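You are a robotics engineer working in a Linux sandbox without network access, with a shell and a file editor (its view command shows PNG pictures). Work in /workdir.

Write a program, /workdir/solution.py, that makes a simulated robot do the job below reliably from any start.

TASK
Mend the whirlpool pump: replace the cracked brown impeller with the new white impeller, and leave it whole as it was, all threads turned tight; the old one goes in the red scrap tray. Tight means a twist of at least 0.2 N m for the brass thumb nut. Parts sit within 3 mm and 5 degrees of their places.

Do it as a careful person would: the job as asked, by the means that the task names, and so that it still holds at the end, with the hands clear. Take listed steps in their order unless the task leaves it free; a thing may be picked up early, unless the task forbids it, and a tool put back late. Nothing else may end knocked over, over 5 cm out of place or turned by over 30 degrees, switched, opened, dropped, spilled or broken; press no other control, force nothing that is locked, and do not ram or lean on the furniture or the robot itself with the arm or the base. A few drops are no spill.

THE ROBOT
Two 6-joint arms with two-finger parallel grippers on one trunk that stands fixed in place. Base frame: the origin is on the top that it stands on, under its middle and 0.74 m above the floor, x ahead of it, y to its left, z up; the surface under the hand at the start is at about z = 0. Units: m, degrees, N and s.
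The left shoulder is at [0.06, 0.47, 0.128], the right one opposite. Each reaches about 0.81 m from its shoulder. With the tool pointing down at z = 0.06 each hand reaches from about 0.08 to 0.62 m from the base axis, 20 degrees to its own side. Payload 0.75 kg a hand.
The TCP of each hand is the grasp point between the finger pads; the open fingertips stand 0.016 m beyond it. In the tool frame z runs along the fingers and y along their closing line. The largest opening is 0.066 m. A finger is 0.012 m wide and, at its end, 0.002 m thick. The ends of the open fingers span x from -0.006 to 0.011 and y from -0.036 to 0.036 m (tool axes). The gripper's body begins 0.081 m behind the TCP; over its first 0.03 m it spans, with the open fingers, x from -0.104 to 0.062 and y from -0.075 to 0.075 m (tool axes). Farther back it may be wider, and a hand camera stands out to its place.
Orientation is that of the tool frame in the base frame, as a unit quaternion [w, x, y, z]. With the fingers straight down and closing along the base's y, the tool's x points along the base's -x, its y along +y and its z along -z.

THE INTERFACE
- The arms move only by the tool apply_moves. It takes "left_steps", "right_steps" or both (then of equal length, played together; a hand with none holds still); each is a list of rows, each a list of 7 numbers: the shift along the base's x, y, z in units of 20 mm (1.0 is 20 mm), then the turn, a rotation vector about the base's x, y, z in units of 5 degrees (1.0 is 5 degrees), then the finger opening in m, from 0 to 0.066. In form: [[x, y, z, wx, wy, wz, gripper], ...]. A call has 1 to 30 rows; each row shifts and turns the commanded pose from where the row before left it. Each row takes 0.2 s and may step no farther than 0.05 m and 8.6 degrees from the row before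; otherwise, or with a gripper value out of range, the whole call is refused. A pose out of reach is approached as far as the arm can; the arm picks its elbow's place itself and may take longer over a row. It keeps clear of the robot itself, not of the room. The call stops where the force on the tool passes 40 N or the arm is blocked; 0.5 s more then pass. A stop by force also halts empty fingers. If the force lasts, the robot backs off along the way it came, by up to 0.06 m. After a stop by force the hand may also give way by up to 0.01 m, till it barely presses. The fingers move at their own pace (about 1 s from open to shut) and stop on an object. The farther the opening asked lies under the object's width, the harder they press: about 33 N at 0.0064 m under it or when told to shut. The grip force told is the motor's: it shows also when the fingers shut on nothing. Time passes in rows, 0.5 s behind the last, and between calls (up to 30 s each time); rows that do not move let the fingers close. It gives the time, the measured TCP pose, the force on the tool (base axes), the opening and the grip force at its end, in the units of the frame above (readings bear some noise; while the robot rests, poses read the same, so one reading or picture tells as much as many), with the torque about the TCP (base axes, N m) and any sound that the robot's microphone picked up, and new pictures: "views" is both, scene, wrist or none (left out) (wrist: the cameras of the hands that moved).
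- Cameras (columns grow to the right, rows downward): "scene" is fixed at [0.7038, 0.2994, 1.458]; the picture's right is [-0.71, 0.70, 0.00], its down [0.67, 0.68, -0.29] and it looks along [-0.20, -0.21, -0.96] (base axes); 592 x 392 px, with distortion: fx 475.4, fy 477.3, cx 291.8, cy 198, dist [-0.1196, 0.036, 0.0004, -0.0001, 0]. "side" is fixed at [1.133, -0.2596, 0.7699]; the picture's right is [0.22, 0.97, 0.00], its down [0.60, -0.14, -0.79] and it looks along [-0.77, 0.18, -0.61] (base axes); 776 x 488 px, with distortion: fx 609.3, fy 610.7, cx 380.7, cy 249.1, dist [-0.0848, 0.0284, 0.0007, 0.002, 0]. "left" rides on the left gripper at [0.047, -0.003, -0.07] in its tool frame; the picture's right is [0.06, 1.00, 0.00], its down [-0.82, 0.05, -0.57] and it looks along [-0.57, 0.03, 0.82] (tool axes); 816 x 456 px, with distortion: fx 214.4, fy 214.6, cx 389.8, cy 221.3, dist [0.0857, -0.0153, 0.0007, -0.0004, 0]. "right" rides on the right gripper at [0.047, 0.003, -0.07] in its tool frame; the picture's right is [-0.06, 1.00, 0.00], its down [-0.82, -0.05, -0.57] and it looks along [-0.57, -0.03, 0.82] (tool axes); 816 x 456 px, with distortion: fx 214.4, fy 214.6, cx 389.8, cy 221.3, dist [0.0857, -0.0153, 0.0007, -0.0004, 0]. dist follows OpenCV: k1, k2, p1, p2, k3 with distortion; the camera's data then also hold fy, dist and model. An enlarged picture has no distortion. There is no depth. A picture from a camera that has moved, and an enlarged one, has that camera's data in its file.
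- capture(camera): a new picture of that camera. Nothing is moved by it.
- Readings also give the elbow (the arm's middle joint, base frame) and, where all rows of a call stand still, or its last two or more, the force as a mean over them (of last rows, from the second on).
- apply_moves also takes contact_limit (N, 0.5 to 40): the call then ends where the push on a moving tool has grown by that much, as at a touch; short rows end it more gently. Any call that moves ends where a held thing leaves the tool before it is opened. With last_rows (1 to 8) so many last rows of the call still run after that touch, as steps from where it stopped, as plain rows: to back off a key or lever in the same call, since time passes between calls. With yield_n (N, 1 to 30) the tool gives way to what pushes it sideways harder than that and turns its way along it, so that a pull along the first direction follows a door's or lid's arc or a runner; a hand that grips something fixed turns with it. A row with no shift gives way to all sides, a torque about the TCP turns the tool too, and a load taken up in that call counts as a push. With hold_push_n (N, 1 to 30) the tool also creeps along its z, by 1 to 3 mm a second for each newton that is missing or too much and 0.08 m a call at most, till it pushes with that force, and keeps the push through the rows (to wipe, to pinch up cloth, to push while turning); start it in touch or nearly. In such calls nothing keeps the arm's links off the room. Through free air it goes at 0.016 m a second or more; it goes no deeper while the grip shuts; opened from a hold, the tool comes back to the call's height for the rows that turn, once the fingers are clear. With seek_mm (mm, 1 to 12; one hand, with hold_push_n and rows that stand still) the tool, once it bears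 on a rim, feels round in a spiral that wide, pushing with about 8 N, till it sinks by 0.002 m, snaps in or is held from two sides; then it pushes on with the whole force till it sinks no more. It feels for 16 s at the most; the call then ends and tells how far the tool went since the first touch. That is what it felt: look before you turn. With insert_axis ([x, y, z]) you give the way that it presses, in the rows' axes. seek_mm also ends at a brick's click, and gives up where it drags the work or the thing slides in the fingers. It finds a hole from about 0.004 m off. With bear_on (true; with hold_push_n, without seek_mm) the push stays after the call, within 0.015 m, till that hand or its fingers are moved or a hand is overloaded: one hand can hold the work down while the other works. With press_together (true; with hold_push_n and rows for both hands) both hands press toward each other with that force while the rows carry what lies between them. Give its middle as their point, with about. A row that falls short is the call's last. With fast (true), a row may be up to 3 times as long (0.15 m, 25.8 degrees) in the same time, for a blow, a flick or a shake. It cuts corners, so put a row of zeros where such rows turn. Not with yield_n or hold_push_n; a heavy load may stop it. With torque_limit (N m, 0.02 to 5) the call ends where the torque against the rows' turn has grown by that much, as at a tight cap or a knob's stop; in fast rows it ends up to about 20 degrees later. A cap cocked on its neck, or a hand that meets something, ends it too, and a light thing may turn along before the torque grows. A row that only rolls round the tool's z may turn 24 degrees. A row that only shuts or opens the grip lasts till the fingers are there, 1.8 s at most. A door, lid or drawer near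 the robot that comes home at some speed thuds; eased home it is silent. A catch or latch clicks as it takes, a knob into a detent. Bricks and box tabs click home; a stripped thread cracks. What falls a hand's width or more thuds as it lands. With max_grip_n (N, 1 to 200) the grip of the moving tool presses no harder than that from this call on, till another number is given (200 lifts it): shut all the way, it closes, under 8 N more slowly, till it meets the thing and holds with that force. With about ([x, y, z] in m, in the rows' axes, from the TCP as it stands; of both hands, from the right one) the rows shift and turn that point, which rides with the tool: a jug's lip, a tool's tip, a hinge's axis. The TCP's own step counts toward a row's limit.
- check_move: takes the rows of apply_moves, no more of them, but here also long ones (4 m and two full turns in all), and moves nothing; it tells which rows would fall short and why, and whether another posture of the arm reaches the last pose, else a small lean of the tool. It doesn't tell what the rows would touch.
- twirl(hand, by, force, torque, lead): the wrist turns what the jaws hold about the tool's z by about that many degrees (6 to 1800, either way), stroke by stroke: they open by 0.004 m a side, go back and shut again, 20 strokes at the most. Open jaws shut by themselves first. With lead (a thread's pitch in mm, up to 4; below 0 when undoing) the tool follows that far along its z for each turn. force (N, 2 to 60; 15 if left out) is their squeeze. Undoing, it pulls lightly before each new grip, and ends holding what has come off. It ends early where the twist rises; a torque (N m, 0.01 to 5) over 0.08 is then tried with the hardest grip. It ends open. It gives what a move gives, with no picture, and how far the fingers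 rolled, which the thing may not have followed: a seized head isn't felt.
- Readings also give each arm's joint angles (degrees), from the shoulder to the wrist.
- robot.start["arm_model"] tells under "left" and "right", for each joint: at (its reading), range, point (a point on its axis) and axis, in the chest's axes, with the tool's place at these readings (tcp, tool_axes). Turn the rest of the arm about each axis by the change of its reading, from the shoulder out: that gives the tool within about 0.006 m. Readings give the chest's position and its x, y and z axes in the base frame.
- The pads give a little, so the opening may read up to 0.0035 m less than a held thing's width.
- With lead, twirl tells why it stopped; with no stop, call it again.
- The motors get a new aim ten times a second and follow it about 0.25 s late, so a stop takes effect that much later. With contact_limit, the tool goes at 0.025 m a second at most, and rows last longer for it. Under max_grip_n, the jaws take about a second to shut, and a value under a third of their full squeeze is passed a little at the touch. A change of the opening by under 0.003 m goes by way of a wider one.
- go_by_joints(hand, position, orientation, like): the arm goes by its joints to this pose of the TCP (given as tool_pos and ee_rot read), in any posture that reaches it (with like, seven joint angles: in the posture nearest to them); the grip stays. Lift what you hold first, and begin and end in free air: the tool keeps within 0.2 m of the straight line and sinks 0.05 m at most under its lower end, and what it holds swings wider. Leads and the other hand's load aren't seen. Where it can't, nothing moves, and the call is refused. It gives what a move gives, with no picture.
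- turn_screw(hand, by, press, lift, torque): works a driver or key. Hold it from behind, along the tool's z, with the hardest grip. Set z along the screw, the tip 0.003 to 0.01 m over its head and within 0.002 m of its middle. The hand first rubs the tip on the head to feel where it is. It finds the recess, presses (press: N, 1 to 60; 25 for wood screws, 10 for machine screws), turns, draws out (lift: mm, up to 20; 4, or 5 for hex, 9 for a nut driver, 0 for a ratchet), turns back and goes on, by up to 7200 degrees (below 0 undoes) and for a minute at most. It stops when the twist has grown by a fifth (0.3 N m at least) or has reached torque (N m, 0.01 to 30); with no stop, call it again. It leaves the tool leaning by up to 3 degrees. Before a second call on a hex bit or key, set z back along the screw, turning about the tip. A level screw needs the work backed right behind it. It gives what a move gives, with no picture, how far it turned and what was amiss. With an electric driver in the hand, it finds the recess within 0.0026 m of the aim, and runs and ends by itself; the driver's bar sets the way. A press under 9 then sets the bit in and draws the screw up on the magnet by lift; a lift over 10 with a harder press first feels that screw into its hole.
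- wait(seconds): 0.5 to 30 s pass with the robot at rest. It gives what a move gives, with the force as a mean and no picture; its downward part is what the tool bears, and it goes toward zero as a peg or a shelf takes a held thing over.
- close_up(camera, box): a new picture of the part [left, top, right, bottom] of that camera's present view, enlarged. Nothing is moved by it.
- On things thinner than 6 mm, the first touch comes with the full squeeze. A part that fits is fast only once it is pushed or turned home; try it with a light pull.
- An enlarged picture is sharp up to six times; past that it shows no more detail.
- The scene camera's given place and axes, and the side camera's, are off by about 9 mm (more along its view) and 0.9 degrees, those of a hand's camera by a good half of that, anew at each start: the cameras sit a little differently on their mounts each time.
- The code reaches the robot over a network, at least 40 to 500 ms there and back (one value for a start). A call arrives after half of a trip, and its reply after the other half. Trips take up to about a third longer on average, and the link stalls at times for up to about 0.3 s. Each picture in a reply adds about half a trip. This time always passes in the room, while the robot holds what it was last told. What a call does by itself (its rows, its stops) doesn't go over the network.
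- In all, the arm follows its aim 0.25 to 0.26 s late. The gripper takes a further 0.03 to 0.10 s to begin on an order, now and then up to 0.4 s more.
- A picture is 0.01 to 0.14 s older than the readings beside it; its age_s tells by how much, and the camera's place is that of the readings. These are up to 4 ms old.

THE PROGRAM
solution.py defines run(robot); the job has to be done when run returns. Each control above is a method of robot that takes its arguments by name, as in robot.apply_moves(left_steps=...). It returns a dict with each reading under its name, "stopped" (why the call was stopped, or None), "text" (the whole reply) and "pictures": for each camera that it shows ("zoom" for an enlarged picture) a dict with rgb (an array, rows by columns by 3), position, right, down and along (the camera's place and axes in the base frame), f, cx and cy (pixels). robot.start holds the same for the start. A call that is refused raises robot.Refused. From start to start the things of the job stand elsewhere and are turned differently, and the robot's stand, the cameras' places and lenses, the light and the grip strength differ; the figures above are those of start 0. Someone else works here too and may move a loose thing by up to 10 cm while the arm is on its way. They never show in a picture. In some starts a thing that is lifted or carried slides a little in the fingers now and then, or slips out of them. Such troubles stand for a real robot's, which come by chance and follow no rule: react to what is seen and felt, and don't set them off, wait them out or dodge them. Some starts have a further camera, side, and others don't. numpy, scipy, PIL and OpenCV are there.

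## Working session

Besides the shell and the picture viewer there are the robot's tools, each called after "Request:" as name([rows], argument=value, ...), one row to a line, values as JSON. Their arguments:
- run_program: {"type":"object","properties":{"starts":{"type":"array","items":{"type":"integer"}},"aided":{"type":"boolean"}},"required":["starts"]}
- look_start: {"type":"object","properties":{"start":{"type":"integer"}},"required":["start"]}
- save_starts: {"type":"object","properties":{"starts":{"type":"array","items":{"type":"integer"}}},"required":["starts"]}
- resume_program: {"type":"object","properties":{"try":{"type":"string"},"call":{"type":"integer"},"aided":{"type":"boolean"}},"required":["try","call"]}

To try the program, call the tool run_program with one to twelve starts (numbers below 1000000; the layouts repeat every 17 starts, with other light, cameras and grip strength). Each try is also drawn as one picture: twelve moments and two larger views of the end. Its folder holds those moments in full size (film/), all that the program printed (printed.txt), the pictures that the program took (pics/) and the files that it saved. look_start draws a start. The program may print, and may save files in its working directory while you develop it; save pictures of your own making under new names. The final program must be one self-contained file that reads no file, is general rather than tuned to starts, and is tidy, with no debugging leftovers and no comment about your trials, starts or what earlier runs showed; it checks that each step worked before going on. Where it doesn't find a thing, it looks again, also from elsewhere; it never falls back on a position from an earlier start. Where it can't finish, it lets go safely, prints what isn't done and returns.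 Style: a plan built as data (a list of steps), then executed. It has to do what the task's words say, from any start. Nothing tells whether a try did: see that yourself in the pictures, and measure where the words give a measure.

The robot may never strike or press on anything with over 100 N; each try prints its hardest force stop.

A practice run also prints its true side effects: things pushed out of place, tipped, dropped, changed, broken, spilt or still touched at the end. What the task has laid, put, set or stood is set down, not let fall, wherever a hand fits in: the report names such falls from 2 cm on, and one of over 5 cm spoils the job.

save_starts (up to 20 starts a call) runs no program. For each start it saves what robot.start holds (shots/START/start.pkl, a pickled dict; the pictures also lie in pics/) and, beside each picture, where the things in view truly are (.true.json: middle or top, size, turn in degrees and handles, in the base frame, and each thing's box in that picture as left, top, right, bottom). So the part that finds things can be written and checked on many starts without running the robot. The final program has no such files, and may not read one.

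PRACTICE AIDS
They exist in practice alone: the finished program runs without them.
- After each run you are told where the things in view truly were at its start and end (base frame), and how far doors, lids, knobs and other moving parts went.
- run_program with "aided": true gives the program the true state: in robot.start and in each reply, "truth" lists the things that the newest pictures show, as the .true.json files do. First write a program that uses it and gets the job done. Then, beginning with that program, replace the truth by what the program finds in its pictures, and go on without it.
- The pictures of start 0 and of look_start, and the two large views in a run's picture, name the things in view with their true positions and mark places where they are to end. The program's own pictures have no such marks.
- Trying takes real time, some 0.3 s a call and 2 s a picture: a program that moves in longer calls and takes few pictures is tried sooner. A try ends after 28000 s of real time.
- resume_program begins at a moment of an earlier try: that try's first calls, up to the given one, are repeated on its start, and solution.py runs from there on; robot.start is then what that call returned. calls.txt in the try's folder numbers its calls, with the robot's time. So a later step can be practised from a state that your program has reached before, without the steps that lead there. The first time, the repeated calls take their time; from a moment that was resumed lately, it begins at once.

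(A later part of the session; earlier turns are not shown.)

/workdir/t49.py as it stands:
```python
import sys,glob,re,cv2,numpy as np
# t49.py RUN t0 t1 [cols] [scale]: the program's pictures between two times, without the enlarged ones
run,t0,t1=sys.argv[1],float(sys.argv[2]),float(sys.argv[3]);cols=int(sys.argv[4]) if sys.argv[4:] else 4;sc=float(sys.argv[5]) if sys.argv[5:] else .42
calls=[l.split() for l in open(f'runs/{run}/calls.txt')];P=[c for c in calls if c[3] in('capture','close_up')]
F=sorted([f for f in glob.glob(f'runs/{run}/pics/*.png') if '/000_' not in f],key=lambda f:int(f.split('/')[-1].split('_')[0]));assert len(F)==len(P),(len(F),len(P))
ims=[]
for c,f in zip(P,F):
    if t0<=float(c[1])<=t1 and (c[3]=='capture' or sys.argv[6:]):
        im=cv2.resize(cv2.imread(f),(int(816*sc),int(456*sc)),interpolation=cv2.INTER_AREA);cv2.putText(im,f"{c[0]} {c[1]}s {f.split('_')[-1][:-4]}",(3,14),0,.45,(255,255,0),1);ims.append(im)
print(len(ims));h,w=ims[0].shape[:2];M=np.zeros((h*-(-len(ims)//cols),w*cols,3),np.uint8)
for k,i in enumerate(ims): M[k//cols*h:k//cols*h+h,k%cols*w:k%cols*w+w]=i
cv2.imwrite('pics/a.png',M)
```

View /workdir/pics/b.png

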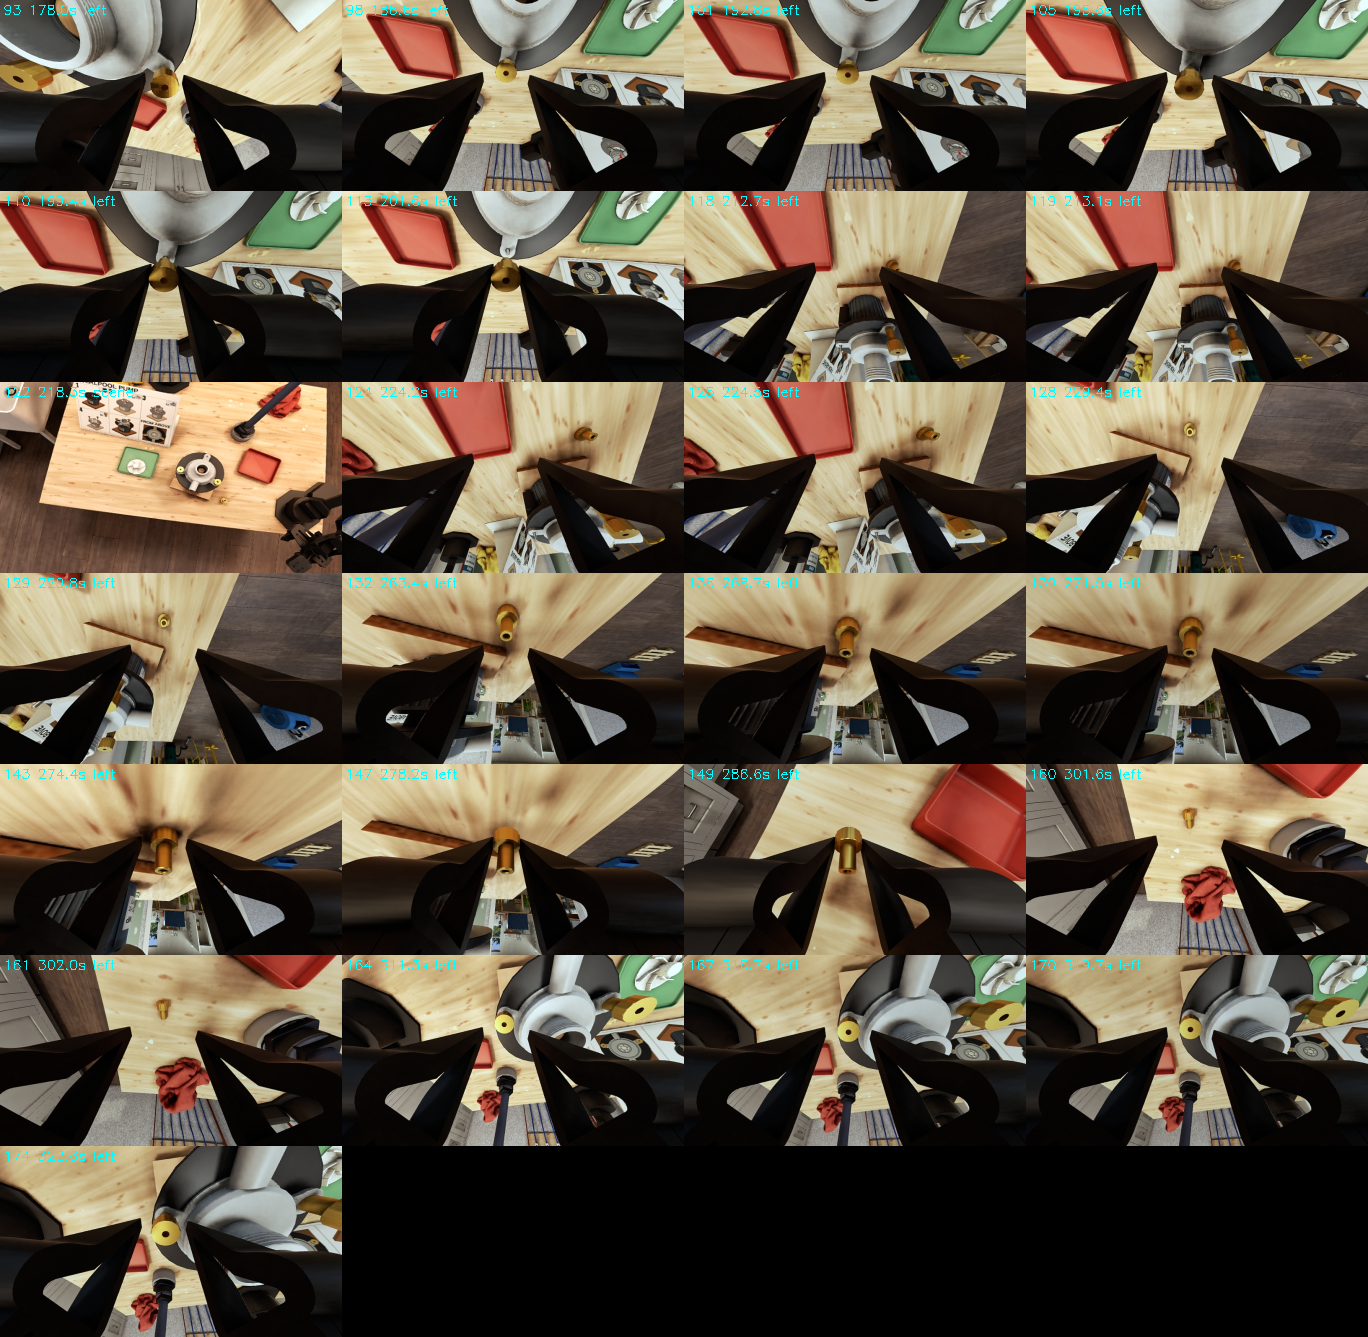

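View /workdir/pics/a.png

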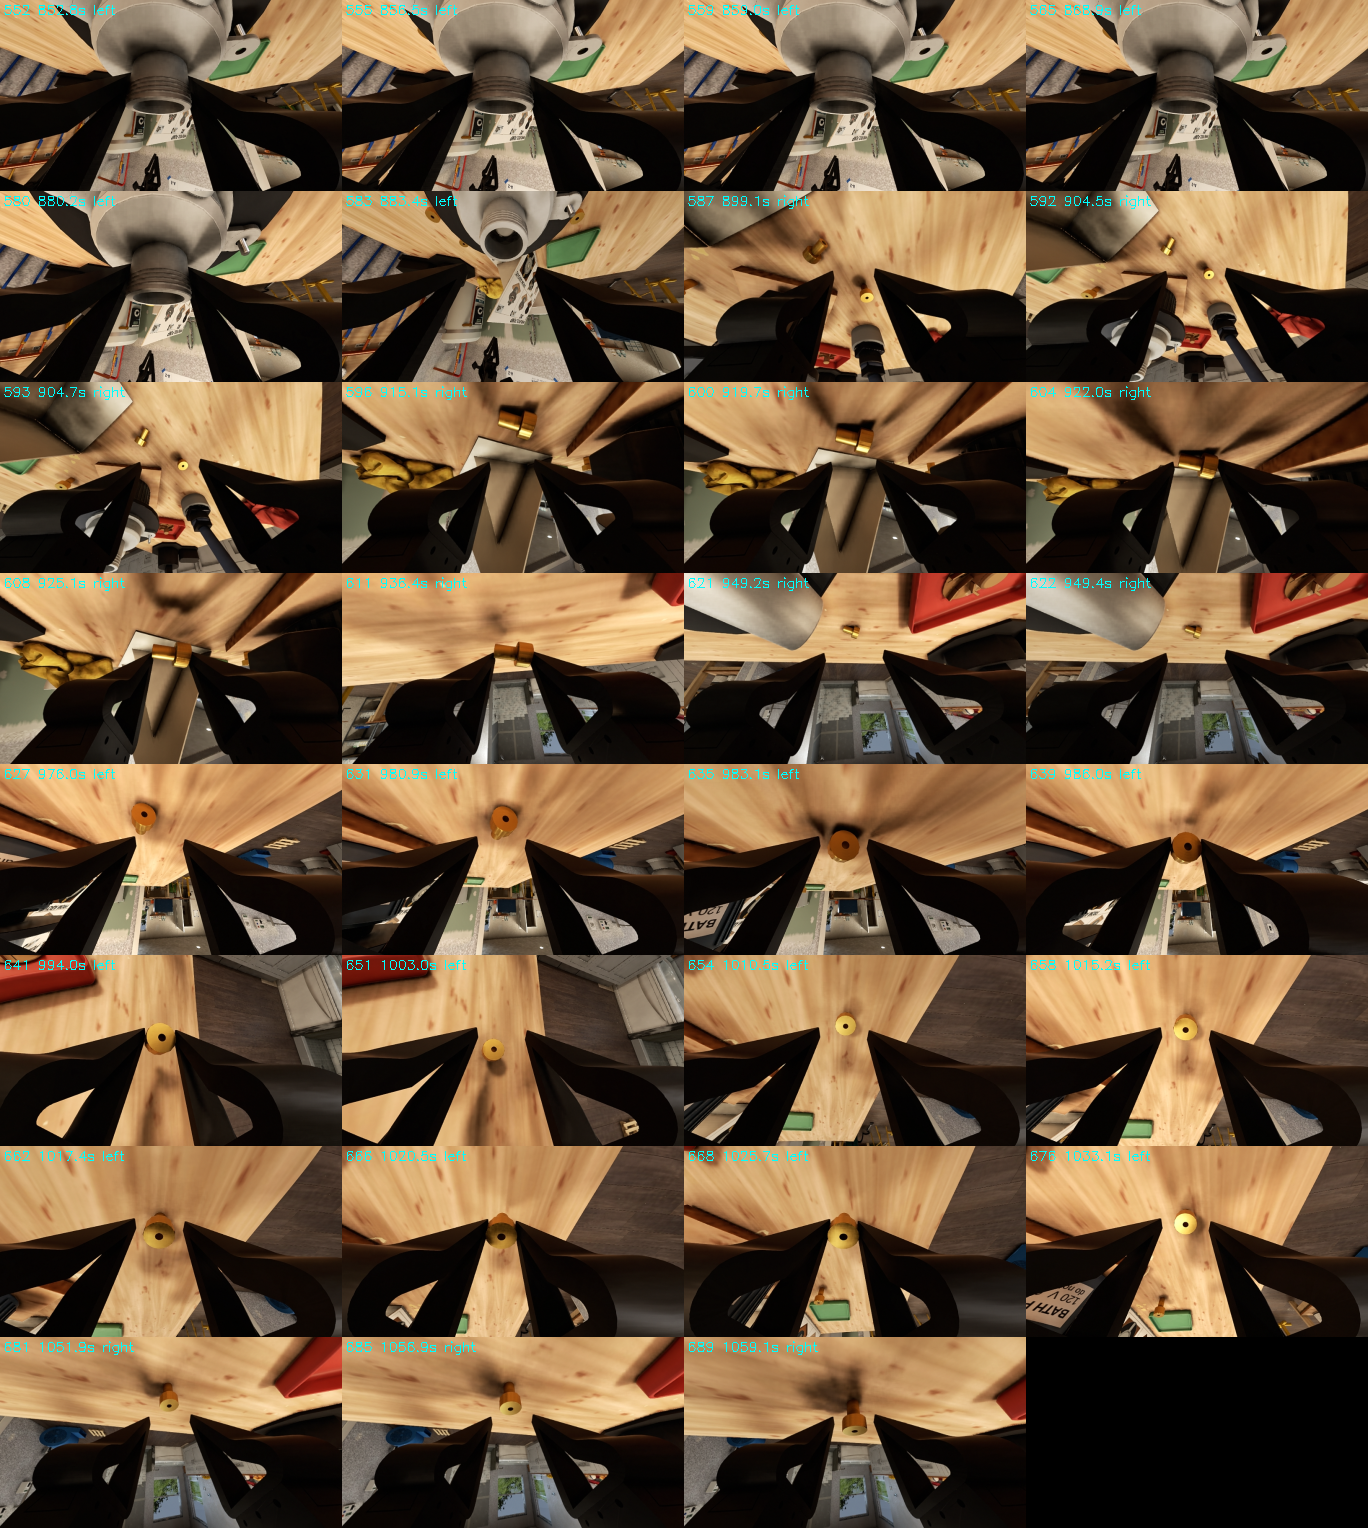

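```bash
cd /workdir && python3 - <<'E'
import cv2,glob,numpy as np
F=sorted(glob.glob('runs/041_start1012/film/*.png'));ims=[]
for f in F[4:10]:
    im=cv2.imread(f);h,w=im.shape[:2];c=cv2.resize(im[int(h*.6):,int(w*.25):int(w*.7)],None,fx=2,fy=2,interpolation=cv2.INTER_CUBIC);cv2.putText(c,f.split('/')[-1],(3,18),0,.6,(255,255,0),2);ims.append(c)
cv2.imwrite('pics/b.png',np.vstack([np.hstack(ims[:2]),np.hstack(ims[2:4]),np.hstack(ims[4:])]))
E
python3 t49.py 041_start1012 160 200 4 .4; cp pics/a.png pics/c.png; python3 t49.py 041_start1012 755 850 4 .4
```

```text
7
14
```

View /workdir/pics/b.png

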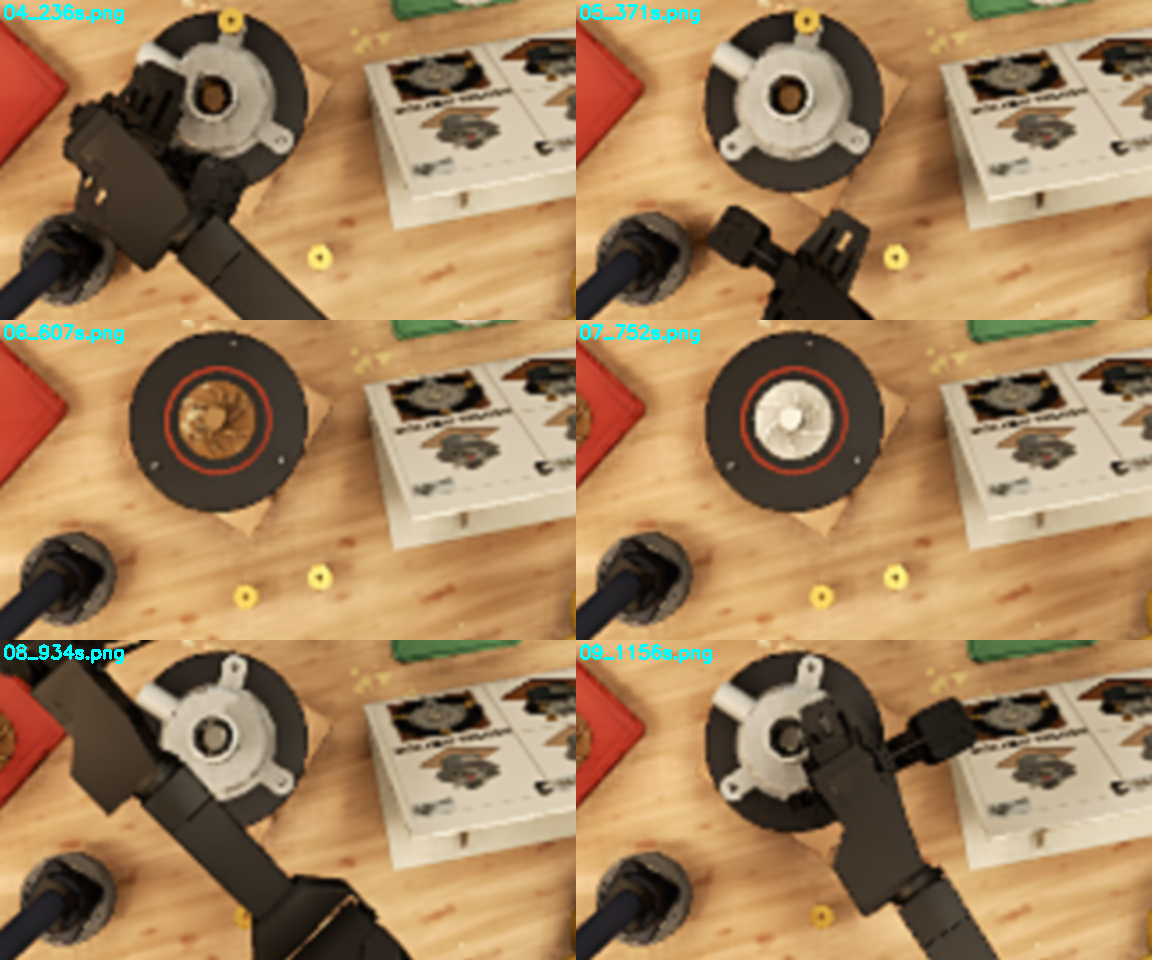

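View /workdir/pics/a.png

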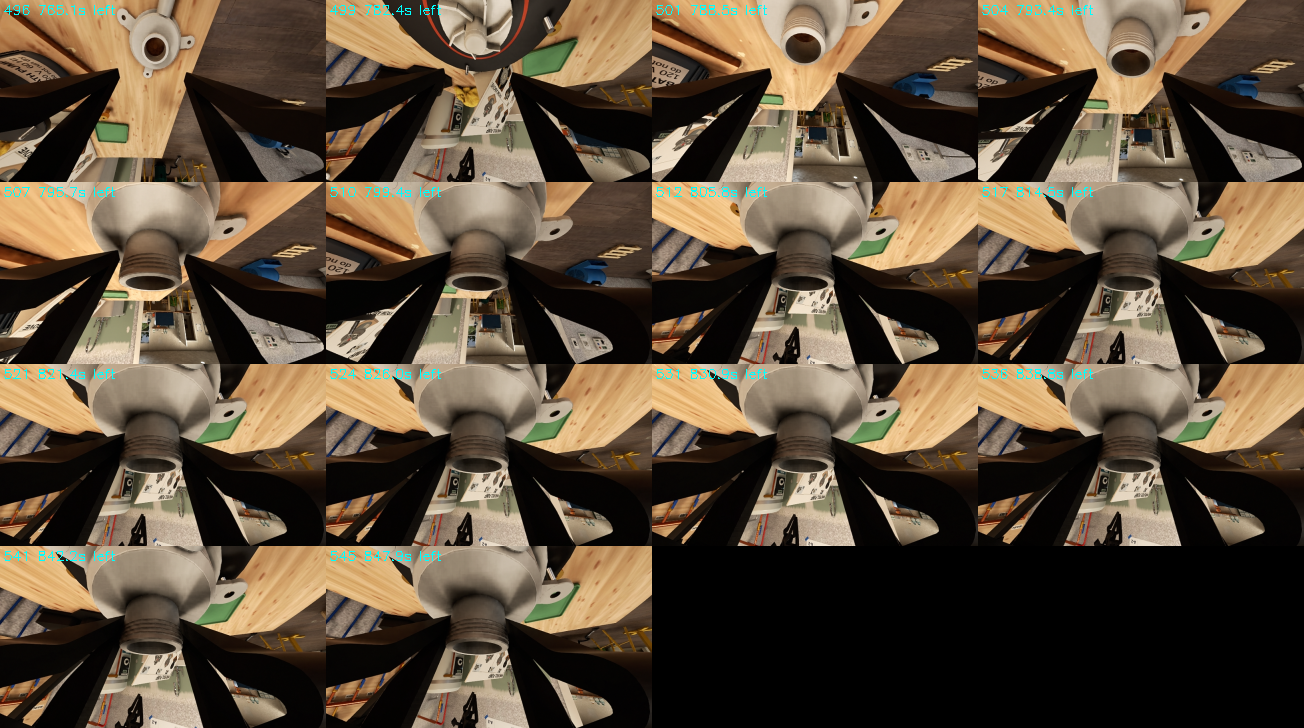

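Request:
run_program(starts=[1043,1060,1005,1014,1015,1016,1018,1019,1025,1030,1034,1020])

```text
start 1043: the program ran to its end; ended at 1633 s after 960 calls; force stops 0; side effects: none; picture: runs/043_start1043/film.png
truly, at the start (base frame, m): pump motor middle [0.177, -0.076, 0.081], turned 140.0 degrees; pump cover middle [0.178, -0.076, 0.167], turned 140.0 degrees; new white impeller middle [0.424, -0.154, 0.016], turned 90.0 degrees; brass thumb nut middle [0.127, -0.136, 0.16], turned 140.0 degrees; brass thumb nut middle [0.251, -0.104, 0.16], turned 140.0 degrees; brass thumb nut middle [0.139, -0.009, 0.16], turned 140.0 degrees; cracked brown impeller middle [0.177, -0.076, 0.155], turned 140.0 degrees; scrap top [0.085, 0.121, 0.004], turned 130.0 degrees; pump leaflet middle [0.395, -0.428, 0.133], turned 130.0 degrees; green spares tray middle [0.523, -0.248, 0.007], turned 132.0 degrees; yellow t-shirt middle [0.277, -0.644, 0.034]
truly, at the end (base frame, m): pump motor middle [0.178, -0.076, 0.081], turned 140.0 degrees; pump cover middle [0.179, -0.076, 0.167], turned 140.0 degrees; new white impeller middle [0.178, -0.076, 0.155], turned 140.0 degrees; brass thumb nut middle [0.127, -0.136, 0.16], turned -22.0 degrees; brass thumb nut middle [0.251, -0.103, 0.16], turned 100.0 degrees; brass thumb nut middle [0.139, -0.009, 0.16], turned 162.0 degrees; cracked brown impeller middle [0.077, 0.117, 0.02], turned 152.0 degrees; scrap top [0.085, 0.121, 0.004], turned 130.0 degrees; pump leaflet middle [0.395, -0.428, 0.133], turned 130.0 degrees; yellow t-shirt middle [0.277, -0.644, 0.034]
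find the pump and the things round it
unscrew the first nut and lay it aside
unscrew the second nut and lay it aside
unscrew the third nut and lay it aside
lift the cover off and lay it aside
pull the brown impeller off and put it in the red tray
push the white impeller onto the shaft
put the cover back
  the cover is not where it should be
screw the first nut on tight
  the first nut is tight at 0.34 N m
screw the second nut on tight
  the second nut is tight at 0.37 N m
screw the third nut on tight
  the third nut is tight at 0.39 N m
take the hands away
The pump is mended.

start 1060: the program ran to its end; ended at 1676 s after 934 calls; force stops 0; side effects: none; picture: runs/043_start1060/film.png
truly, at the start (base frame, m): pump motor middle [0.177, -0.076, 0.081], turned 140.0 degrees; pump cover middle [0.178, -0.076, 0.167], turned 140.0 degrees; new white impeller middle [0.424, -0.154, 0.016], turned 90.0 degrees; brass thumb nut middle [0.127, -0.136, 0.16], turned 140.0 degrees; brass thumb nut middle [0.251, -0.104, 0.16], turned 140.0 degrees; brass thumb nut middle [0.139, -0.009, 0.16], turned 140.0 degrees; cracked brown impeller middle [0.177, -0.076, 0.155], turned 140.0 degrees; scrap top [0.085, 0.121, 0.004], turned 130.0 degrees; pump leaflet middle [0.396, -0.426, 0.133], turned 130.0 degrees; green spares tray middle [0.523, -0.248, 0.007], turned 132.0 degrees
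truly, at the end (base frame, m): pump motor middle [0.177, -0.077, 0.081], turned 140.0 degrees; pump cover middle [0.177, -0.077, 0.167], turned 140.0 degrees; new white impeller middle [0.177, -0.077, 0.155], turned 140.0 degrees; brass thumb nut middle [0.126, -0.136, 0.16], turned -18.0 degrees; brass thumb nut middle [0.25, -0.104, 0.16], turned 118.0 degrees; brass thumb nut middle [0.138, -0.009, 0.16], turned 163.0 degrees; cracked brown impeller middle [0.083, 0.142, 0.02], turned 130.0 degrees; scrap top [0.085, 0.122, 0.004], turned 130.0 degrees; pump leaflet middle [0.396, -0.426, 0.133], turned 130.0 degrees; yellow t-shirt middle [0.277, -0.644, 0.034]
find the pump and the things round it
unscrew the first nut and lay it aside
unscrew the second nut and lay it aside
unscrew the third nut and lay it aside
lift the cover off and lay it aside
pull the brown impeller off and put it in the red tray
push the white impeller onto the shaft
put the cover back
  the cover is not where it should be
screw the first nut on tight
  the first nut is tight at 0.39 N m
screw the second nut on tight
  the second nut is tight at 0.37 N m
screw the third nut on tight
  the third nut is tight at 0.34 N m
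take the hands away
The pump is mended.

start 1005: the program ran to its end; ended at 1557 s after 984 calls; force stops 0; side effects: none; picture: runs/043_start1005/film.png
truly, at the start (base frame, m): pump motor middle [0.277, -0.017, 0.081], turned 147.0 degrees; pump cover middle [0.277, -0.016, 0.167], turned 147.0 degrees; new white impeller middle [0.404, 0.173, 0.016], turned 73.0 degrees; brass thumb nut middle [0.234, -0.082, 0.16], turned 147.0 degrees; brass thumb nut middle [0.353, -0.035, 0.16], turned 147.0 degrees; brass thumb nut middle [0.23, 0.045, 0.16], turned 147.0 degrees; cracked brown impeller middle [0.277, -0.017, 0.155], turned 147.0 degrees; scrap top [0.063, 0.2, 0.004], turned 169.0 degrees; red scrap tray middle [0.063, 0.2, 0.015], turned 169.0 degrees; green spares tray middle [0.546, -0.201, 0.007], turned 124.0 degrees; pump leaflet middle [0.428, -0.406, 0.133], turned 140.0 degrees
truly, at the end (base frame, m): pump motor middle [0.277, -0.018, 0.081], turned 146.0 degrees; pump cover middle [0.279, -0.017, 0.167], turned 146.0 degrees; new white impeller middle [0.277, -0.018, 0.155], turned 27.0 degrees; brass thumb nut middle [0.234, -0.083, 0.16], turned 3.0 degrees; brass thumb nut middle [0.353, -0.036, 0.16], turned 94.0 degrees; brass thumb nut middle [0.231, 0.045, 0.16], turned -13.0 degrees; cracked brown impeller middle [0.062, 0.197, 0.02], turned 131.0 degrees; scrap top [0.063, 0.199, 0.004], turned 169.0 degrees; pump leaflet middle [0.428, -0.406, 0.133], turned 140.0 degrees; yellow t-shirt middle [0.277, -0.573, 0.034]
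find the pump and the things round it
unscrew the first nut and lay it aside
unscrew the second nut and lay it aside
unscrew the third nut and lay it aside
lift the cover off and lay it aside
pull the brown impeller off and put it in the red tray
push the white impeller onto the shaft
put the cover back
screw the first nut on tight
  the first nut is tight at 0.36 N m
screw the second nut on tight
  the second nut is tight at 0.40 N m
screw the third nut on tight
  the third nut is tight at 0.40 N m
take the hands away
The pump is mended.

start 1014: the program ran to its end; ended at 1676 s after 930 calls; force stops 0; side effects: none; picture: runs/043_start1014/film.png
truly, at the start (base frame, m): pump motor middle [0.253, 0.021, 0.081], turned 107.0 degrees; pump cover middle [0.253, 0.022, 0.167], turned 107.0 degrees; new white impeller middle [0.49, -0.197, 0.02], turned 172.0 degrees; brass thumb nut middle [0.178, -0.001, 0.16], turned 107.0 degrees; brass thumb nut middle [0.299, -0.041, 0.16], turned 107.0 degrees; brass thumb nut middle [0.257, 0.099, 0.16], turned 107.0 degrees; cracked brown impeller middle [0.253, 0.021, 0.155], turned 107.0 degrees; scrap top [0.07, 0.239, 0.004], turned 103.0 degrees; green spares tray middle [0.497, -0.167, 0.007], turned 129.0 degrees; red scrap tray middle [0.07, 0.239, 0.015], turned 103.0 degrees; pump leaflet middle [0.385, -0.382, 0.133], turned 140.0 degrees
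truly, at the end (base frame, m): pump motor middle [0.253, 0.021, 0.081], turned 107.0 degrees; pump cover middle [0.254, 0.02, 0.167], turned 107.0 degrees; new white impeller middle [0.253, 0.021, 0.155], turned -132.0 degrees; brass thumb nut middle [0.178, -0.002, 0.16], turned 82.0 degrees; brass thumb nut middle [0.3, -0.041, 0.16], turned -68.0 degrees; brass thumb nut middle [0.257, 0.099, 0.16], turned -64.0 degrees; cracked brown impeller middle [0.07, 0.241, 0.02], turned 84.0 degrees; scrap top [0.07, 0.239, 0.004], turned 103.0 degrees; pump leaflet middle [0.385, -0.382, 0.133], turned 140.0 degrees; yellow t-shirt middle [0.277, -0.573, 0.034]
find the pump and the things round it
unscrew the first nut and lay it aside
unscrew the second nut and lay it aside
unscrew the third nut and lay it aside
lift the cover off and lay it aside
pull the brown impeller off and put it in the red tray
push the white impeller onto the shaft
put the cover back
screw the first nut on tight
  the first nut is tight at 0.37 N m
screw the second nut on tight
  the second nut is tight at 0.39 N m
screw the third nut on tight
  the third nut is tight at 0.37 N m
take the hands away
The pump is mended.

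start 1015: the program ran to its end; ended at 1784 s after 973 calls; force stops 0; side effects: none; picture: runs/043_start1015/film.png
truly, at the start (base frame, m): pump motor middle [0.176, -0.008, 0.081], turned -76.0 degrees; pump cover middle [0.175, -0.008, 0.167], turned -76.0 degrees; new white impeller middle [0.241, 0.181, 0.016], turned 150.0 degrees; brass thumb nut middle [0.251, 0.011, 0.16], turned -76.0 degrees; brass thumb nut middle [0.132, 0.057, 0.16], turned -76.0 degrees; brass thumb nut middle [0.168, -0.085, 0.16], turned -76.0 degrees; cracked brown impeller middle [0.176, -0.008, 0.155], turned -76.0 degrees; scrap top [0.217, -0.238, 0.004], turned -82.0 degrees; red scrap tray middle [0.217, -0.238, 0.015], turned -82.0 degrees; pump leaflet middle [0.426, 0.373, 0.133], turned -88.0 degrees; green spares tray middle [0.222, 0.369, 0.007], turned -98.0 degrees
truly, at the end (base frame, m): pump motor middle [0.176, -0.007, 0.081], turned -75.0 degrees; pump cover middle [0.176, -0.007, 0.167], turned -75.0 degrees; new white impeller middle [0.176, -0.007, 0.155], turned 106.0 degrees; brass thumb nut middle [0.252, 0.013, 0.16], turned -20.0 degrees; brass thumb nut middle [0.132, 0.057, 0.16], turned 82.0 degrees; brass thumb nut middle [0.169, -0.085, 0.16], turned 160.0 degrees; cracked brown impeller middle [0.218, -0.24, 0.02], turned -102.0 degrees; scrap top [0.217, -0.238, 0.004], turned -82.0 degrees; pump leaflet middle [0.426, 0.373, 0.133], turned -88.0 degrees; green spares tray middle [0.222, 0.369, 0.007], turned -98.0 degrees; red scrap tray middle [0.217, -0.238, 0.015], turned -82.0 degrees
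find the pump and the things round it
unscrew the first nut and lay it aside
unscrew the second nut and lay it aside
unscrew the third nut and lay it aside
lift the cover off and lay it aside
pull the brown impeller off and put it in the red tray
push the white impeller onto the shaft
put the cover back
screw the first nut on tight
  the first nut is tight at 0.38 N m
screw the second nut on tight
  the second nut is tight at 0.39 N m
screw the third nut on tight
  the third nut is tight at 0.40 N m
take the hands away
The pump is mended.

start 1016: the program did not end by itself; ended at 618 s after 354 calls; force stops 0; side effects: wp nut1 is still touched; picture: runs/043_start1016/film.png
truly, at the start (base frame, m): pump motor middle [0.191, -0.05, 0.081], turned 123.0 degrees; pump cover middle [0.192, -0.05, 0.167], turned 123.0 degrees; new white impeller middle [0.472, -0.052, 0.016], turned -157.0 degrees; brass thumb nut middle [0.126, -0.093, 0.16], turned 123.0 degrees; brass thumb nut middle [0.254, -0.096, 0.16], turned 123.0 degrees; brass thumb nut middle [0.173, 0.026, 0.16], turned 123.0 degrees; cracked brown impeller middle [0.191, -0.05, 0.155], turned 123.0 degrees; scrap top [0.089, 0.254, 0.004], turned 137.0 degrees; pump leaflet middle [0.386, -0.376, 0.133], turned 138.0 degrees; red scrap tray middle [0.089, 0.254, 0.015], turned 137.0 degrees; green spares tray middle [0.525, -0.188, 0.007], turned 149.0 degrees
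truly, at the end (base frame, m): pump motor middle [0.191, -0.05, 0.081], turned 123.0 degrees; pump cover middle [0.192, -0.05, 0.167], turned 123.0 degrees; new white impeller middle [0.472, -0.052, 0.016], turned -157.0 degrees; brass thumb nut middle [0.054, -0.186, 0.019], turned 16.0 degrees; brass thumb nut middle [0.255, -0.098, 0.212], turned -29.0 degrees; brass thumb nut middle [0.356, 0.122, 0.019], turned -9.0 degrees; cracked brown impeller middle [0.191, -0.05, 0.155], turned 123.0 degrees; scrap top [0.089, 0.254, 0.004], turned 137.0 degrees; pump leaflet middle [0.386, -0.376, 0.133], turned 138.0 degrees; green spares tray middle [0.525, -0.188, 0.007], turned 149.0 degrees; red scrap tray middle [0.089, 0.254, 0.015], turned 137.0 degrees
find the pump and the things round it
unscrew the first nut and lay it aside
unscrew the second nut and lay it aside
unscrew the third nut and lay it aside

start 1018: the program did not end by itself; ended at 743 s after 425 calls; force stops 0; side effects: wp cracked is still touched; picture: runs/043_start1018/film.png
truly, at the start (base frame, m): pump motor middle [0.217, -0.006, 0.081], turned -51.0 degrees; pump cover middle [0.217, -0.006, 0.167], turned -51.0 degrees; new white impeller middle [0.261, 0.325, 0.02], turned -167.0 degrees; brass thumb nut middle [0.278, 0.043, 0.16], turned -51.0 degrees; brass thumb nut middle [0.15, 0.034, 0.16], turned -51.0 degrees; brass thumb nut middle [0.242, -0.08, 0.16], turned -51.0 degrees; cracked brown impeller middle [0.217, -0.006, 0.155], turned -51.0 degrees; scrap top [0.25, -0.247, 0.004], turned -93.0 degrees; red scrap tray middle [0.25, -0.247, 0.015], turned -93.0 degrees; green spares tray middle [0.236, 0.345, 0.007], turned -97.0 degrees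; pump leaflet middle [0.449, 0.38, 0.133], turned -93.0 degrees
truly, at the end (base frame, m): pump motor middle [0.217, -0.006, 0.081], turned -51.0 degrees; pump cover middle [0.446, -0.389, 0.032], turned -122.0 degrees; new white impeller middle [0.261, 0.325, 0.02], turned -167.0 degrees; brass thumb nut middle [0.088, 0.18, 0.019], turned -167.0 degrees; brass thumb nut middle [0.176, 0.21, 0.019], turned 171.0 degrees; brass thumb nut middle [0.445, -0.118, 0.019], turned 99.0 degrees; cracked brown impeller middle [0.243, -0.246, 0.074], turned -72.0 degrees; scrap top [0.25, -0.247, 0.004], turned -93.0 degrees; red scrap tray middle [0.25, -0.247, 0.015], turned -93.0 degrees; pump leaflet middle [0.449, 0.38, 0.133], turned -93.0 degrees; green spares tray middle [0.236, 0.345, 0.007], turned -97.0 degrees; red t-shirt middle [0.67, -0.331, 0.034]
find the pump and the things round it
unscrew the first nut and lay it aside
unscrew the second nut and lay it aside
unscrew the third nut and lay it aside
lift the cover off and lay it aside
pull the brown impeller off and put it in the red tray

start 1019: the program did not end by itself; ended at 656 s after 408 calls; force stops 0; side effects: wp cracked is still touched; picture: runs/043_start1019/film.png
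truly, at the start (base frame, m): pump motor middle [0.26, -0.054, 0.081], turned 176.0 degrees; pump cover middle [0.26, -0.054, 0.167], turned 176.0 degrees; new white impeller middle [0.508, -0.018, 0.016], turned -156.0 degrees; brass thumb nut middle [0.254, -0.132, 0.16], turned 176.0 degrees; brass thumb nut middle [0.335, -0.033, 0.16], turned 176.0 degrees; brass thumb nut middle [0.189, -0.022, 0.16], turned 176.0 degrees; cracked brown impeller middle [0.26, -0.054, 0.155], turned 176.0 degrees; scrap top [0.05, 0.215, 0.004], turned 104.0 degrees; red scrap tray middle [0.05, 0.215, 0.015], turned 104.0 degrees; green spares tray middle [0.514, -0.182, 0.007], turned 139.0 degrees; pump leaflet middle [0.448, -0.39, 0.133], turned 135.0 degrees
truly, at the end (base frame, m): pump motor middle [0.261, -0.056, 0.081], turned 175.0 degrees; pump cover middle [0.326, 0.217, 0.032], turned -148.0 degrees; new white impeller middle [0.508, -0.018, 0.016], turned -156.0 degrees; brass thumb nut middle [0.141, -0.236, 0.019], turned 43.0 degrees; brass thumb nut middle [-0.071, -0.15, 0.019], turned 55.0 degrees; brass thumb nut middle [0.049, -0.178, 0.019], turned -22.0 degrees; cracked brown impeller middle [0.261, -0.056, 0.207], turned 174.0 degrees; scrap top [0.05, 0.215, 0.004], turned 104.0 degrees; pump leaflet middle [0.448, -0.39, 0.133], turned 135.0 degrees; yellow t-shirt middle [0.277, -0.573, 0.034]; green spares tray middle [0.514, -0.182, 0.007], turned 139.0 degrees; red scrap tray middle [0.05, 0.215, 0.015], turned 104.0 degrees
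find the pump and the things round it
unscrew the first nut and lay it aside
unscrew the second nut and lay it aside
unscrew the third nut and lay it aside
lift the cover off and lay it aside
pull the brown impeller off and put it in the red tray

start 1025: the program ran to its end; ended at 1833 s after 1038 calls; force stops 0; side effects: none; picture: runs/043_start1025/film.png
truly, at the start (base frame, m): pump motor middle [0.379, 0.065, 0.081], turned 125.0 degrees; pump cover middle [0.38, 0.065, 0.167], turned 125.0 degrees; new white impeller middle [0.515, -0.139, 0.02], turned -85.0 degrees; brass thumb nut middle [0.315, 0.021, 0.16], turned 125.0 degrees; brass thumb nut middle [0.443, 0.02, 0.16], turned 125.0 degrees; brass thumb nut middle [0.36, 0.141, 0.16], turned 125.0 degrees; cracked brown impeller middle [0.379, 0.065, 0.155], turned 125.0 degrees; scrap top [0.049, 0.231, 0.004], turned 141.0 degrees; pump leaflet middle [0.403, -0.331, 0.133], turned 136.0 degrees; red scrap tray middle [0.049, 0.231, 0.015], turned 141.0 degrees; green spares tray middle [0.516, -0.177, 0.007], turned 135.0 degrees
truly, at the end (base frame, m): pump motor middle [0.379, 0.065, 0.081], turned 125.0 degrees; pump cover middle [0.38, 0.065, 0.167], turned 125.0 degrees; new white impeller middle [0.379, 0.065, 0.155], turned -55.0 degrees; brass thumb nut middle [0.315, 0.021, 0.16], turned 24.0 degrees; brass thumb nut middle [0.443, 0.02, 0.16], turned -20.0 degrees; brass thumb nut middle [0.36, 0.14, 0.16], turned -30.0 degrees; cracked brown impeller middle [0.049, 0.229, 0.02], turned 81.0 degrees; scrap top [0.049, 0.231, 0.004], turned 141.0 degrees; pump leaflet middle [0.403, -0.331, 0.133], turned 136.0 degrees; yellow t-shirt middle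 [0.277, -0.573, 0.034]
find the pump and the things round it
unscrew the first nut and lay it aside
unscrew the second nut and lay it aside
unscrew the third nut and lay it aside
lift the cover off and lay it aside
pull the brown impeller off and put it in the red tray
push the white impeller onto the shaft
put the cover back
screw the first nut on tight
  the first nut is tight at 0.42 N m
screw the second nut on tight
  the second nut is tight at 0.36 N m
screw the third nut on tight
  the third nut is tight at 0.40 N m
take the hands away
The pump is mended.

start 1030: the program ran to its end; ended at 2449 s after 1956 calls; force stops 0; side effects: none; picture: runs/043_start1030/film.png
truly, at the start (base frame, m): pump motor middle [0.337, 0.067, 0.081], turned 112.0 degrees; pump cover middle [0.337, 0.067, 0.167], turned 112.0 degrees; new white impeller middle [0.513, -0.134, 0.02], turned -141.0 degrees; brass thumb nut middle [0.265, 0.038, 0.16], turned 112.0 degrees; brass thumb nut middle [0.389, 0.009, 0.16], turned 112.0 degrees; brass thumb nut middle [0.334, 0.145, 0.16], turned 112.0 degrees; cracked brown impeller middle [0.337, 0.067, 0.155], turned 112.0 degrees; scrap top [0.041, 0.21, 0.004], turned 156.0 degrees; red scrap tray middle [0.041, 0.21, 0.015], turned 156.0 degrees; green spares tray middle [0.521, -0.176, 0.007], turned 132.0 degrees; pump leaflet middle [0.443, -0.39, 0.133], turned 134.0 degrees
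truly, at the end (base frame, m): pump motor middle [0.337, 0.067, 0.081], turned 112.0 degrees; pump cover middle [0.338, 0.067, 0.167], turned 111.0 degrees; new white impeller middle [0.337, 0.067, 0.155], turned -73.0 degrees; brass thumb nut middle [0.15, 0.001, 0.019], turned -141.0 degrees; brass thumb nut middle [0.205, -0.092, 0.019], turned 135.0 degrees; brass thumb nut middle [0.239, 0.302, 0.019], turned 4.0 degrees; cracked brown impeller middle [0.037, 0.222, 0.02], turned 73.0 degrees; scrap top [0.041, 0.209, 0.004], turned 156.0 degrees; pump leaflet middle [0.443, -0.39, 0.133], turned 134.0 degrees; yellow t-shirt middle [0.277, -0.573, 0.034]
find the pump and the things round it
unscrew the first nut and lay it aside
unscrew the second nut and lay it aside
unscrew the third nut and lay it aside
lift the cover off and lay it aside
pull the brown impeller off and put it in the red tray
push the white impeller onto the shaft
  the white impeller is not where it should be
put the cover back
  the cover does not go on
  the cover does not go on
  the cover does not sit right
  the cover does not go on
  the cover does not sit right
  the cover does not go on
  the cover does not sit right
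  the cover does not go on
  the cover does not go on
  the cover does not sit right
Not done: put the cover back; screw the first nut on tight; screw the second nut on tight; screw the third nut on tight; take the hands away

start 1034: the program did not end by itself; ended at 812 s after 443 calls; force stops 0; side effects: none; picture: runs/043_start1034/film.png
truly, at the start (base frame, m): pump motor middle [0.174, -0.099, 0.081], turned 126.0 degrees; pump cover middle [0.174, -0.099, 0.167], turned 126.0 degrees; new white impeller middle [0.561, -0.07, 0.016], turned 133.0 degrees; brass thumb nut middle [0.111, -0.145, 0.16], turned 126.0 degrees; brass thumb nut middle [0.239, -0.143, 0.16], turned 126.0 degrees; brass thumb nut middle [0.152, -0.024, 0.16], turned 126.0 degrees; cracked brown impeller middle [0.174, -0.099, 0.155], turned 126.0 degrees; scrap top [0.383, 0.039, 0.004], turned 138.0 degrees; pump leaflet middle [0.395, -0.424, 0.133], turned 140.0 degrees; green spares tray middle [0.511, -0.254, 0.007], turned 134.0 degrees; red scrap tray middle [0.383, 0.039, 0.015], turned 138.0 degrees
truly, at the end (base frame, m): pump motor middle [0.174, -0.099, 0.081], turned 126.0 degrees; pump cover middle [0.149, 0.15, 0.032], turned 119.0 degrees; new white impeller middle [0.559, -0.068, 0.016], turned 133.0 degrees; brass thumb nut middle [-0.091, -0.181, 0.019], turned 48.0 degrees; brass thumb nut middle [0.357, -0.151, 0.019], turned -103.0 degrees; brass thumb nut middle [-0.123, -0.3, 0.019], turned 23.0 degrees; cracked brown impeller middle [0.376, 0.026, 0.02], turned 79.0 degrees; scrap top [0.384, 0.039, 0.004], turned 138.0 degrees; green spares tray middle [0.511, -0.254, 0.007], turned 134.0 degrees; red scrap tray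 middle [0.384, 0.039, 0.015], turned 138.0 degrees; pump leaflet middle [0.395, -0.424, 0.133], turned 140.0 degrees; yellow t-shirt middle [0.277, -0.644, 0.034]
find the pump and the things round it
unscrew the first nut and lay it aside
unscrew the second nut and lay it aside
unscrew the third nut and lay it aside
lift the cover off and lay it aside
pull the brown impeller off and put it in the red tray
push the white impeller onto the shaft
  the white impeller is not where it should be

start 1020: the program ran to its end; ended at 1765 s after 1038 calls; force stops 0; side effects: none; picture: runs/043_start1020/film.png
truly, at the start (base frame, m): pump motor middle [0.295, 0.034, 0.081], turned 119.0 degrees; pump cover middle [0.295, 0.034, 0.167], turned 119.0 degrees; new white impeller middle [0.561, -0.096, 0.016], turned -178.0 degrees; brass thumb nut middle [0.227, -0.004, 0.16], turned 119.0 degrees; brass thumb nut middle [0.354, -0.017, 0.16], turned 119.0 degrees; brass thumb nut middle [0.283, 0.111, 0.16], turned 119.0 degrees; cracked brown impeller middle [0.295, 0.034, 0.155], turned 119.0 degrees; scrap top [0.098, 0.16, 0.004], turned 150.0 degrees; red scrap tray middle [0.098, 0.16, 0.015], turned 150.0 degrees; pump leaflet middle [0.378, -0.398, 0.133], turned 140.0 degrees; green spares tray middle [0.516, -0.248, 0.007], turned 135.0 degrees
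truly, at the end (base frame, m): pump motor middle [0.295, 0.032, 0.081], turned 118.0 degrees; pump cover middle [0.295, 0.031, 0.167], turned 118.0 degrees; new white impeller middle [0.295, 0.032, 0.155], turned 175.0 degrees; brass thumb nut middle [0.226, -0.004, 0.16], turned -39.0 degrees; brass thumb nut middle [0.352, -0.021, 0.16], turned -68.0 degrees; brass thumb nut middle [0.284, 0.109, 0.16], turned -73.0 degrees; cracked brown impeller middle [0.1, 0.166, 0.02], turned 103.0 degrees; scrap top [0.098, 0.16, 0.004], turned 150.0 degrees; pump leaflet middle [0.378, -0.398, 0.133], turned 140.0 degrees; yellow t-shirt middle [0.277, -0.644, 0.034]
find the pump and the things round it
unscrew the first nut and lay it aside
unscrew the second nut and lay it aside
unscrew the third nut and lay it aside
lift the cover off and lay it aside
pull the brown impeller off and put it in the red tray
push the white impeller onto the shaft
put the cover back
screw the first nut on tight
  the first nut is tight at 0.38 N m
screw the second nut on tight
  the second nut is tight at 0.48 N m
screw the third nut on tight
  the third nut is not where it should be
  the third nut is tight at 0.38 N m
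take the hands away
The pump is mended.
```

```bash
cd /workdir && for s in 1016 1018 1019 1034 1030 1043 1060 1005 1014 1015 1025 1020; do d=runs/043_start$s; echo "== $s $(ls $d | tr '\n' ' ') pics $(ls $d/pics | wc -l)"; ls -l --time-style=full-iso $d/calls.txt $d/solution.py $d/printed.txt | awk '{printf "%s %s | ", $7, $9}'; echo; ls -l --time-style=full-iso -tr $d/pics | sed -n '2p;$p' | awk '{printf "%s %s | ", $7, $9}'; echo; done; for s in 1016 1018 1019 1034; do echo == $s; tail -5 runs/043_start$s/calls.txt; tail -3 runs/043_start$s/printed.txt; done; free -m; nproc; df -h /workdir | tail -1
```

```text
== 1016 calls.txt film film.png pics printed.txt solution.py  pics 220
00:00:00.000000000 runs/043_start1016/calls.txt | 15:26:15.705560292 runs/043_start1016/printed.txt | 15:13:26.533427570 runs/043_start1016/solution.py | 
00:00:00.000000000 400_right.png | 00:00:00.000000000 000_left.json | 
== 1018 calls.txt film film.png pics printed.txt solution.py  pics 260
00:00:00.000000000 runs/043_start1018/calls.txt | 15:35:57.317584823 runs/043_start1018/printed.txt | 15:14:02.876420745 runs/043_start1018/solution.py | 
00:00:00.000000000 475_right.png | 00:00:00.000000000 000_left.json | 
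== 1019 calls.txt film film.png pics printed.txt solution.py  pics 250
00:00:00.000000000 runs/043_start1019/calls.txt | 15:33:45.357579257 runs/043_start1019/printed.txt | 15:12:51.742148416 runs/043_start1019/solution.py | 
00:00:00.000000000 456_left.png | 00:00:00.000000000 000_left.json | 
== 1034 calls.txt film film.png pics printed.txt solution.py  pics 270
00:00:00.000000000 runs/043_start1034/calls.txt | 15:37:42.193589246 runs/043_start1034/printed.txt | 15:12:48.879447838 runs/043_start1034/solution.py | 
00:00:00.000000000 490_left.png | 00:00:00.000000000 000_left.json | 
== 1030 calls.txt film film.png pics printed.txt solution.py  pics 1028
00:00:00.000000000 runs/043_start1030/calls.txt | 16:42:59.543911304 runs/043_start1030/printed.txt | 15:13:24.657069108 runs/043_start1030/solution.py | 
00:00:00.000000000 998_left.png | 00:00:00.000000000 000_left.json | 
== 1043 calls.txt film film.png pics printed.txt solution.py  pics 536
00:00:00.000000000 runs/043_start1043/calls.txt | 16:09:20.405669310 runs/043_start1043/printed.txt | 15:13:25.872000437 runs/043_start1043/solution.py | 
00:00:00.000000000 999_right.png | 00:00:00.000000000 000_left.json | 
== 1060 calls.txt film film.png pics printed.txt solution.py  pics 538
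00:00:00.000000000 runs/043_start1060/calls.txt | 16:08:41.333667662 runs/043_start1060/printed.txt | 15:12:52.733560435 runs/043_start1060/solution.py | 
00:00:00.000000000 997_right.png | 00:00:00.000000000 000_left.json | 
== 1005 calls.txt film film.png pics printed.txt solution.py  pics 534
00:00:00.000000000 runs/043_start1005/calls.txt | 16:07:27.673664555 runs/043_start1005/printed.txt | 15:14:06.636972754 runs/043_start1005/solution.py | 
00:00:00.000000000 994_zoom.png | 00:00:00.000000000 000_left.json | 
== 1014 calls.txt film film.png pics printed.txt solution.py  pics 530
00:00:00.000000000 runs/043_start1014/calls.txt | 16:06:01.857660935 runs/043_start1014/printed.txt | 15:13:28.158882313 runs/043_start1014/solution.py | 
00:00:00.000000000 992_right.png | 00:00:00.000000000 000_left.json | 
== 1015 calls.txt film film.png pics printed.txt solution.py  pics 532
00:00:00.000000000 runs/043_start1015/calls.txt | 16:13:21.509679479 runs/043_start1015/printed.txt | 15:14:05.889947280 runs/043_start1015/solution.py | 
00:00:00.000000000 982_zoom.png | 00:00:00.000000000 000_left.json | 
== 1025 calls.txt film film.png pics printed.txt solution.py  pics 536
00:00:00.000000000 runs/043_start1025/calls.txt | 16:16:27.761687335 runs/043_start1025/printed.txt | 15:12:51.540536711 runs/043_start1025/solution.py | 
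00:00:00.000000000 998_zoom.png | 00:00:00.000000000 000_left.json | 
== 1020 calls.txt film film.png pics printed.txt solution.py  pics 556
00:00:00.000000000 runs/043_start1020/calls.txt | 16:15:43.817685482 runs/043_start1020/printed.txt | 15:14:04.927201252 runs/043_start1020/solution.py | 
00:00:00.000000000 999_zoom.png | 00:00:00.000000000 000_left.json | 
== 1016
350 615.6 s apply_moves
351 615.8 s capture
352 616.2 s close_up
353 617.9 s apply_moves
354 618.2 s capture
unscrew the first nut and lay it aside
unscrew the second nut and lay it aside
unscrew the third nut and lay it aside
== 1018
421 736.0 s apply_moves
422 736.8 s capture
423 737.8 s capture
424 742.3 s apply_moves
425 742.8 s capture
unscrew the third nut and lay it aside
lift the cover off and lay it aside
pull the brown impeller off and put it in the red tray
== 1019
404 652.2 s apply_moves
405 653.3 s apply_moves
406 653.6 s capture
407 655.4 s apply_moves
408 655.7 s capture
unscrew the third nut and lay it aside
lift the cover off and lay it aside
pull the brown impeller off and put it in the red tray
== 1034
439 806.0 s apply_moves
440 806.5 s capture
441 807.3 s capture
442 809.9 s apply_moves
443 811.9 s apply_moves
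pull the brown impeller off and put it in the red tray
push the white impeller onto the shaft
  the white impeller is not where it should be
               total        used        free      shared  buff/cache   available
Mem:            3984         256        3808          13          89        3728
Swap:              0           0           0
2
/dev/vda        252G  5.2G   76G   7% /
```

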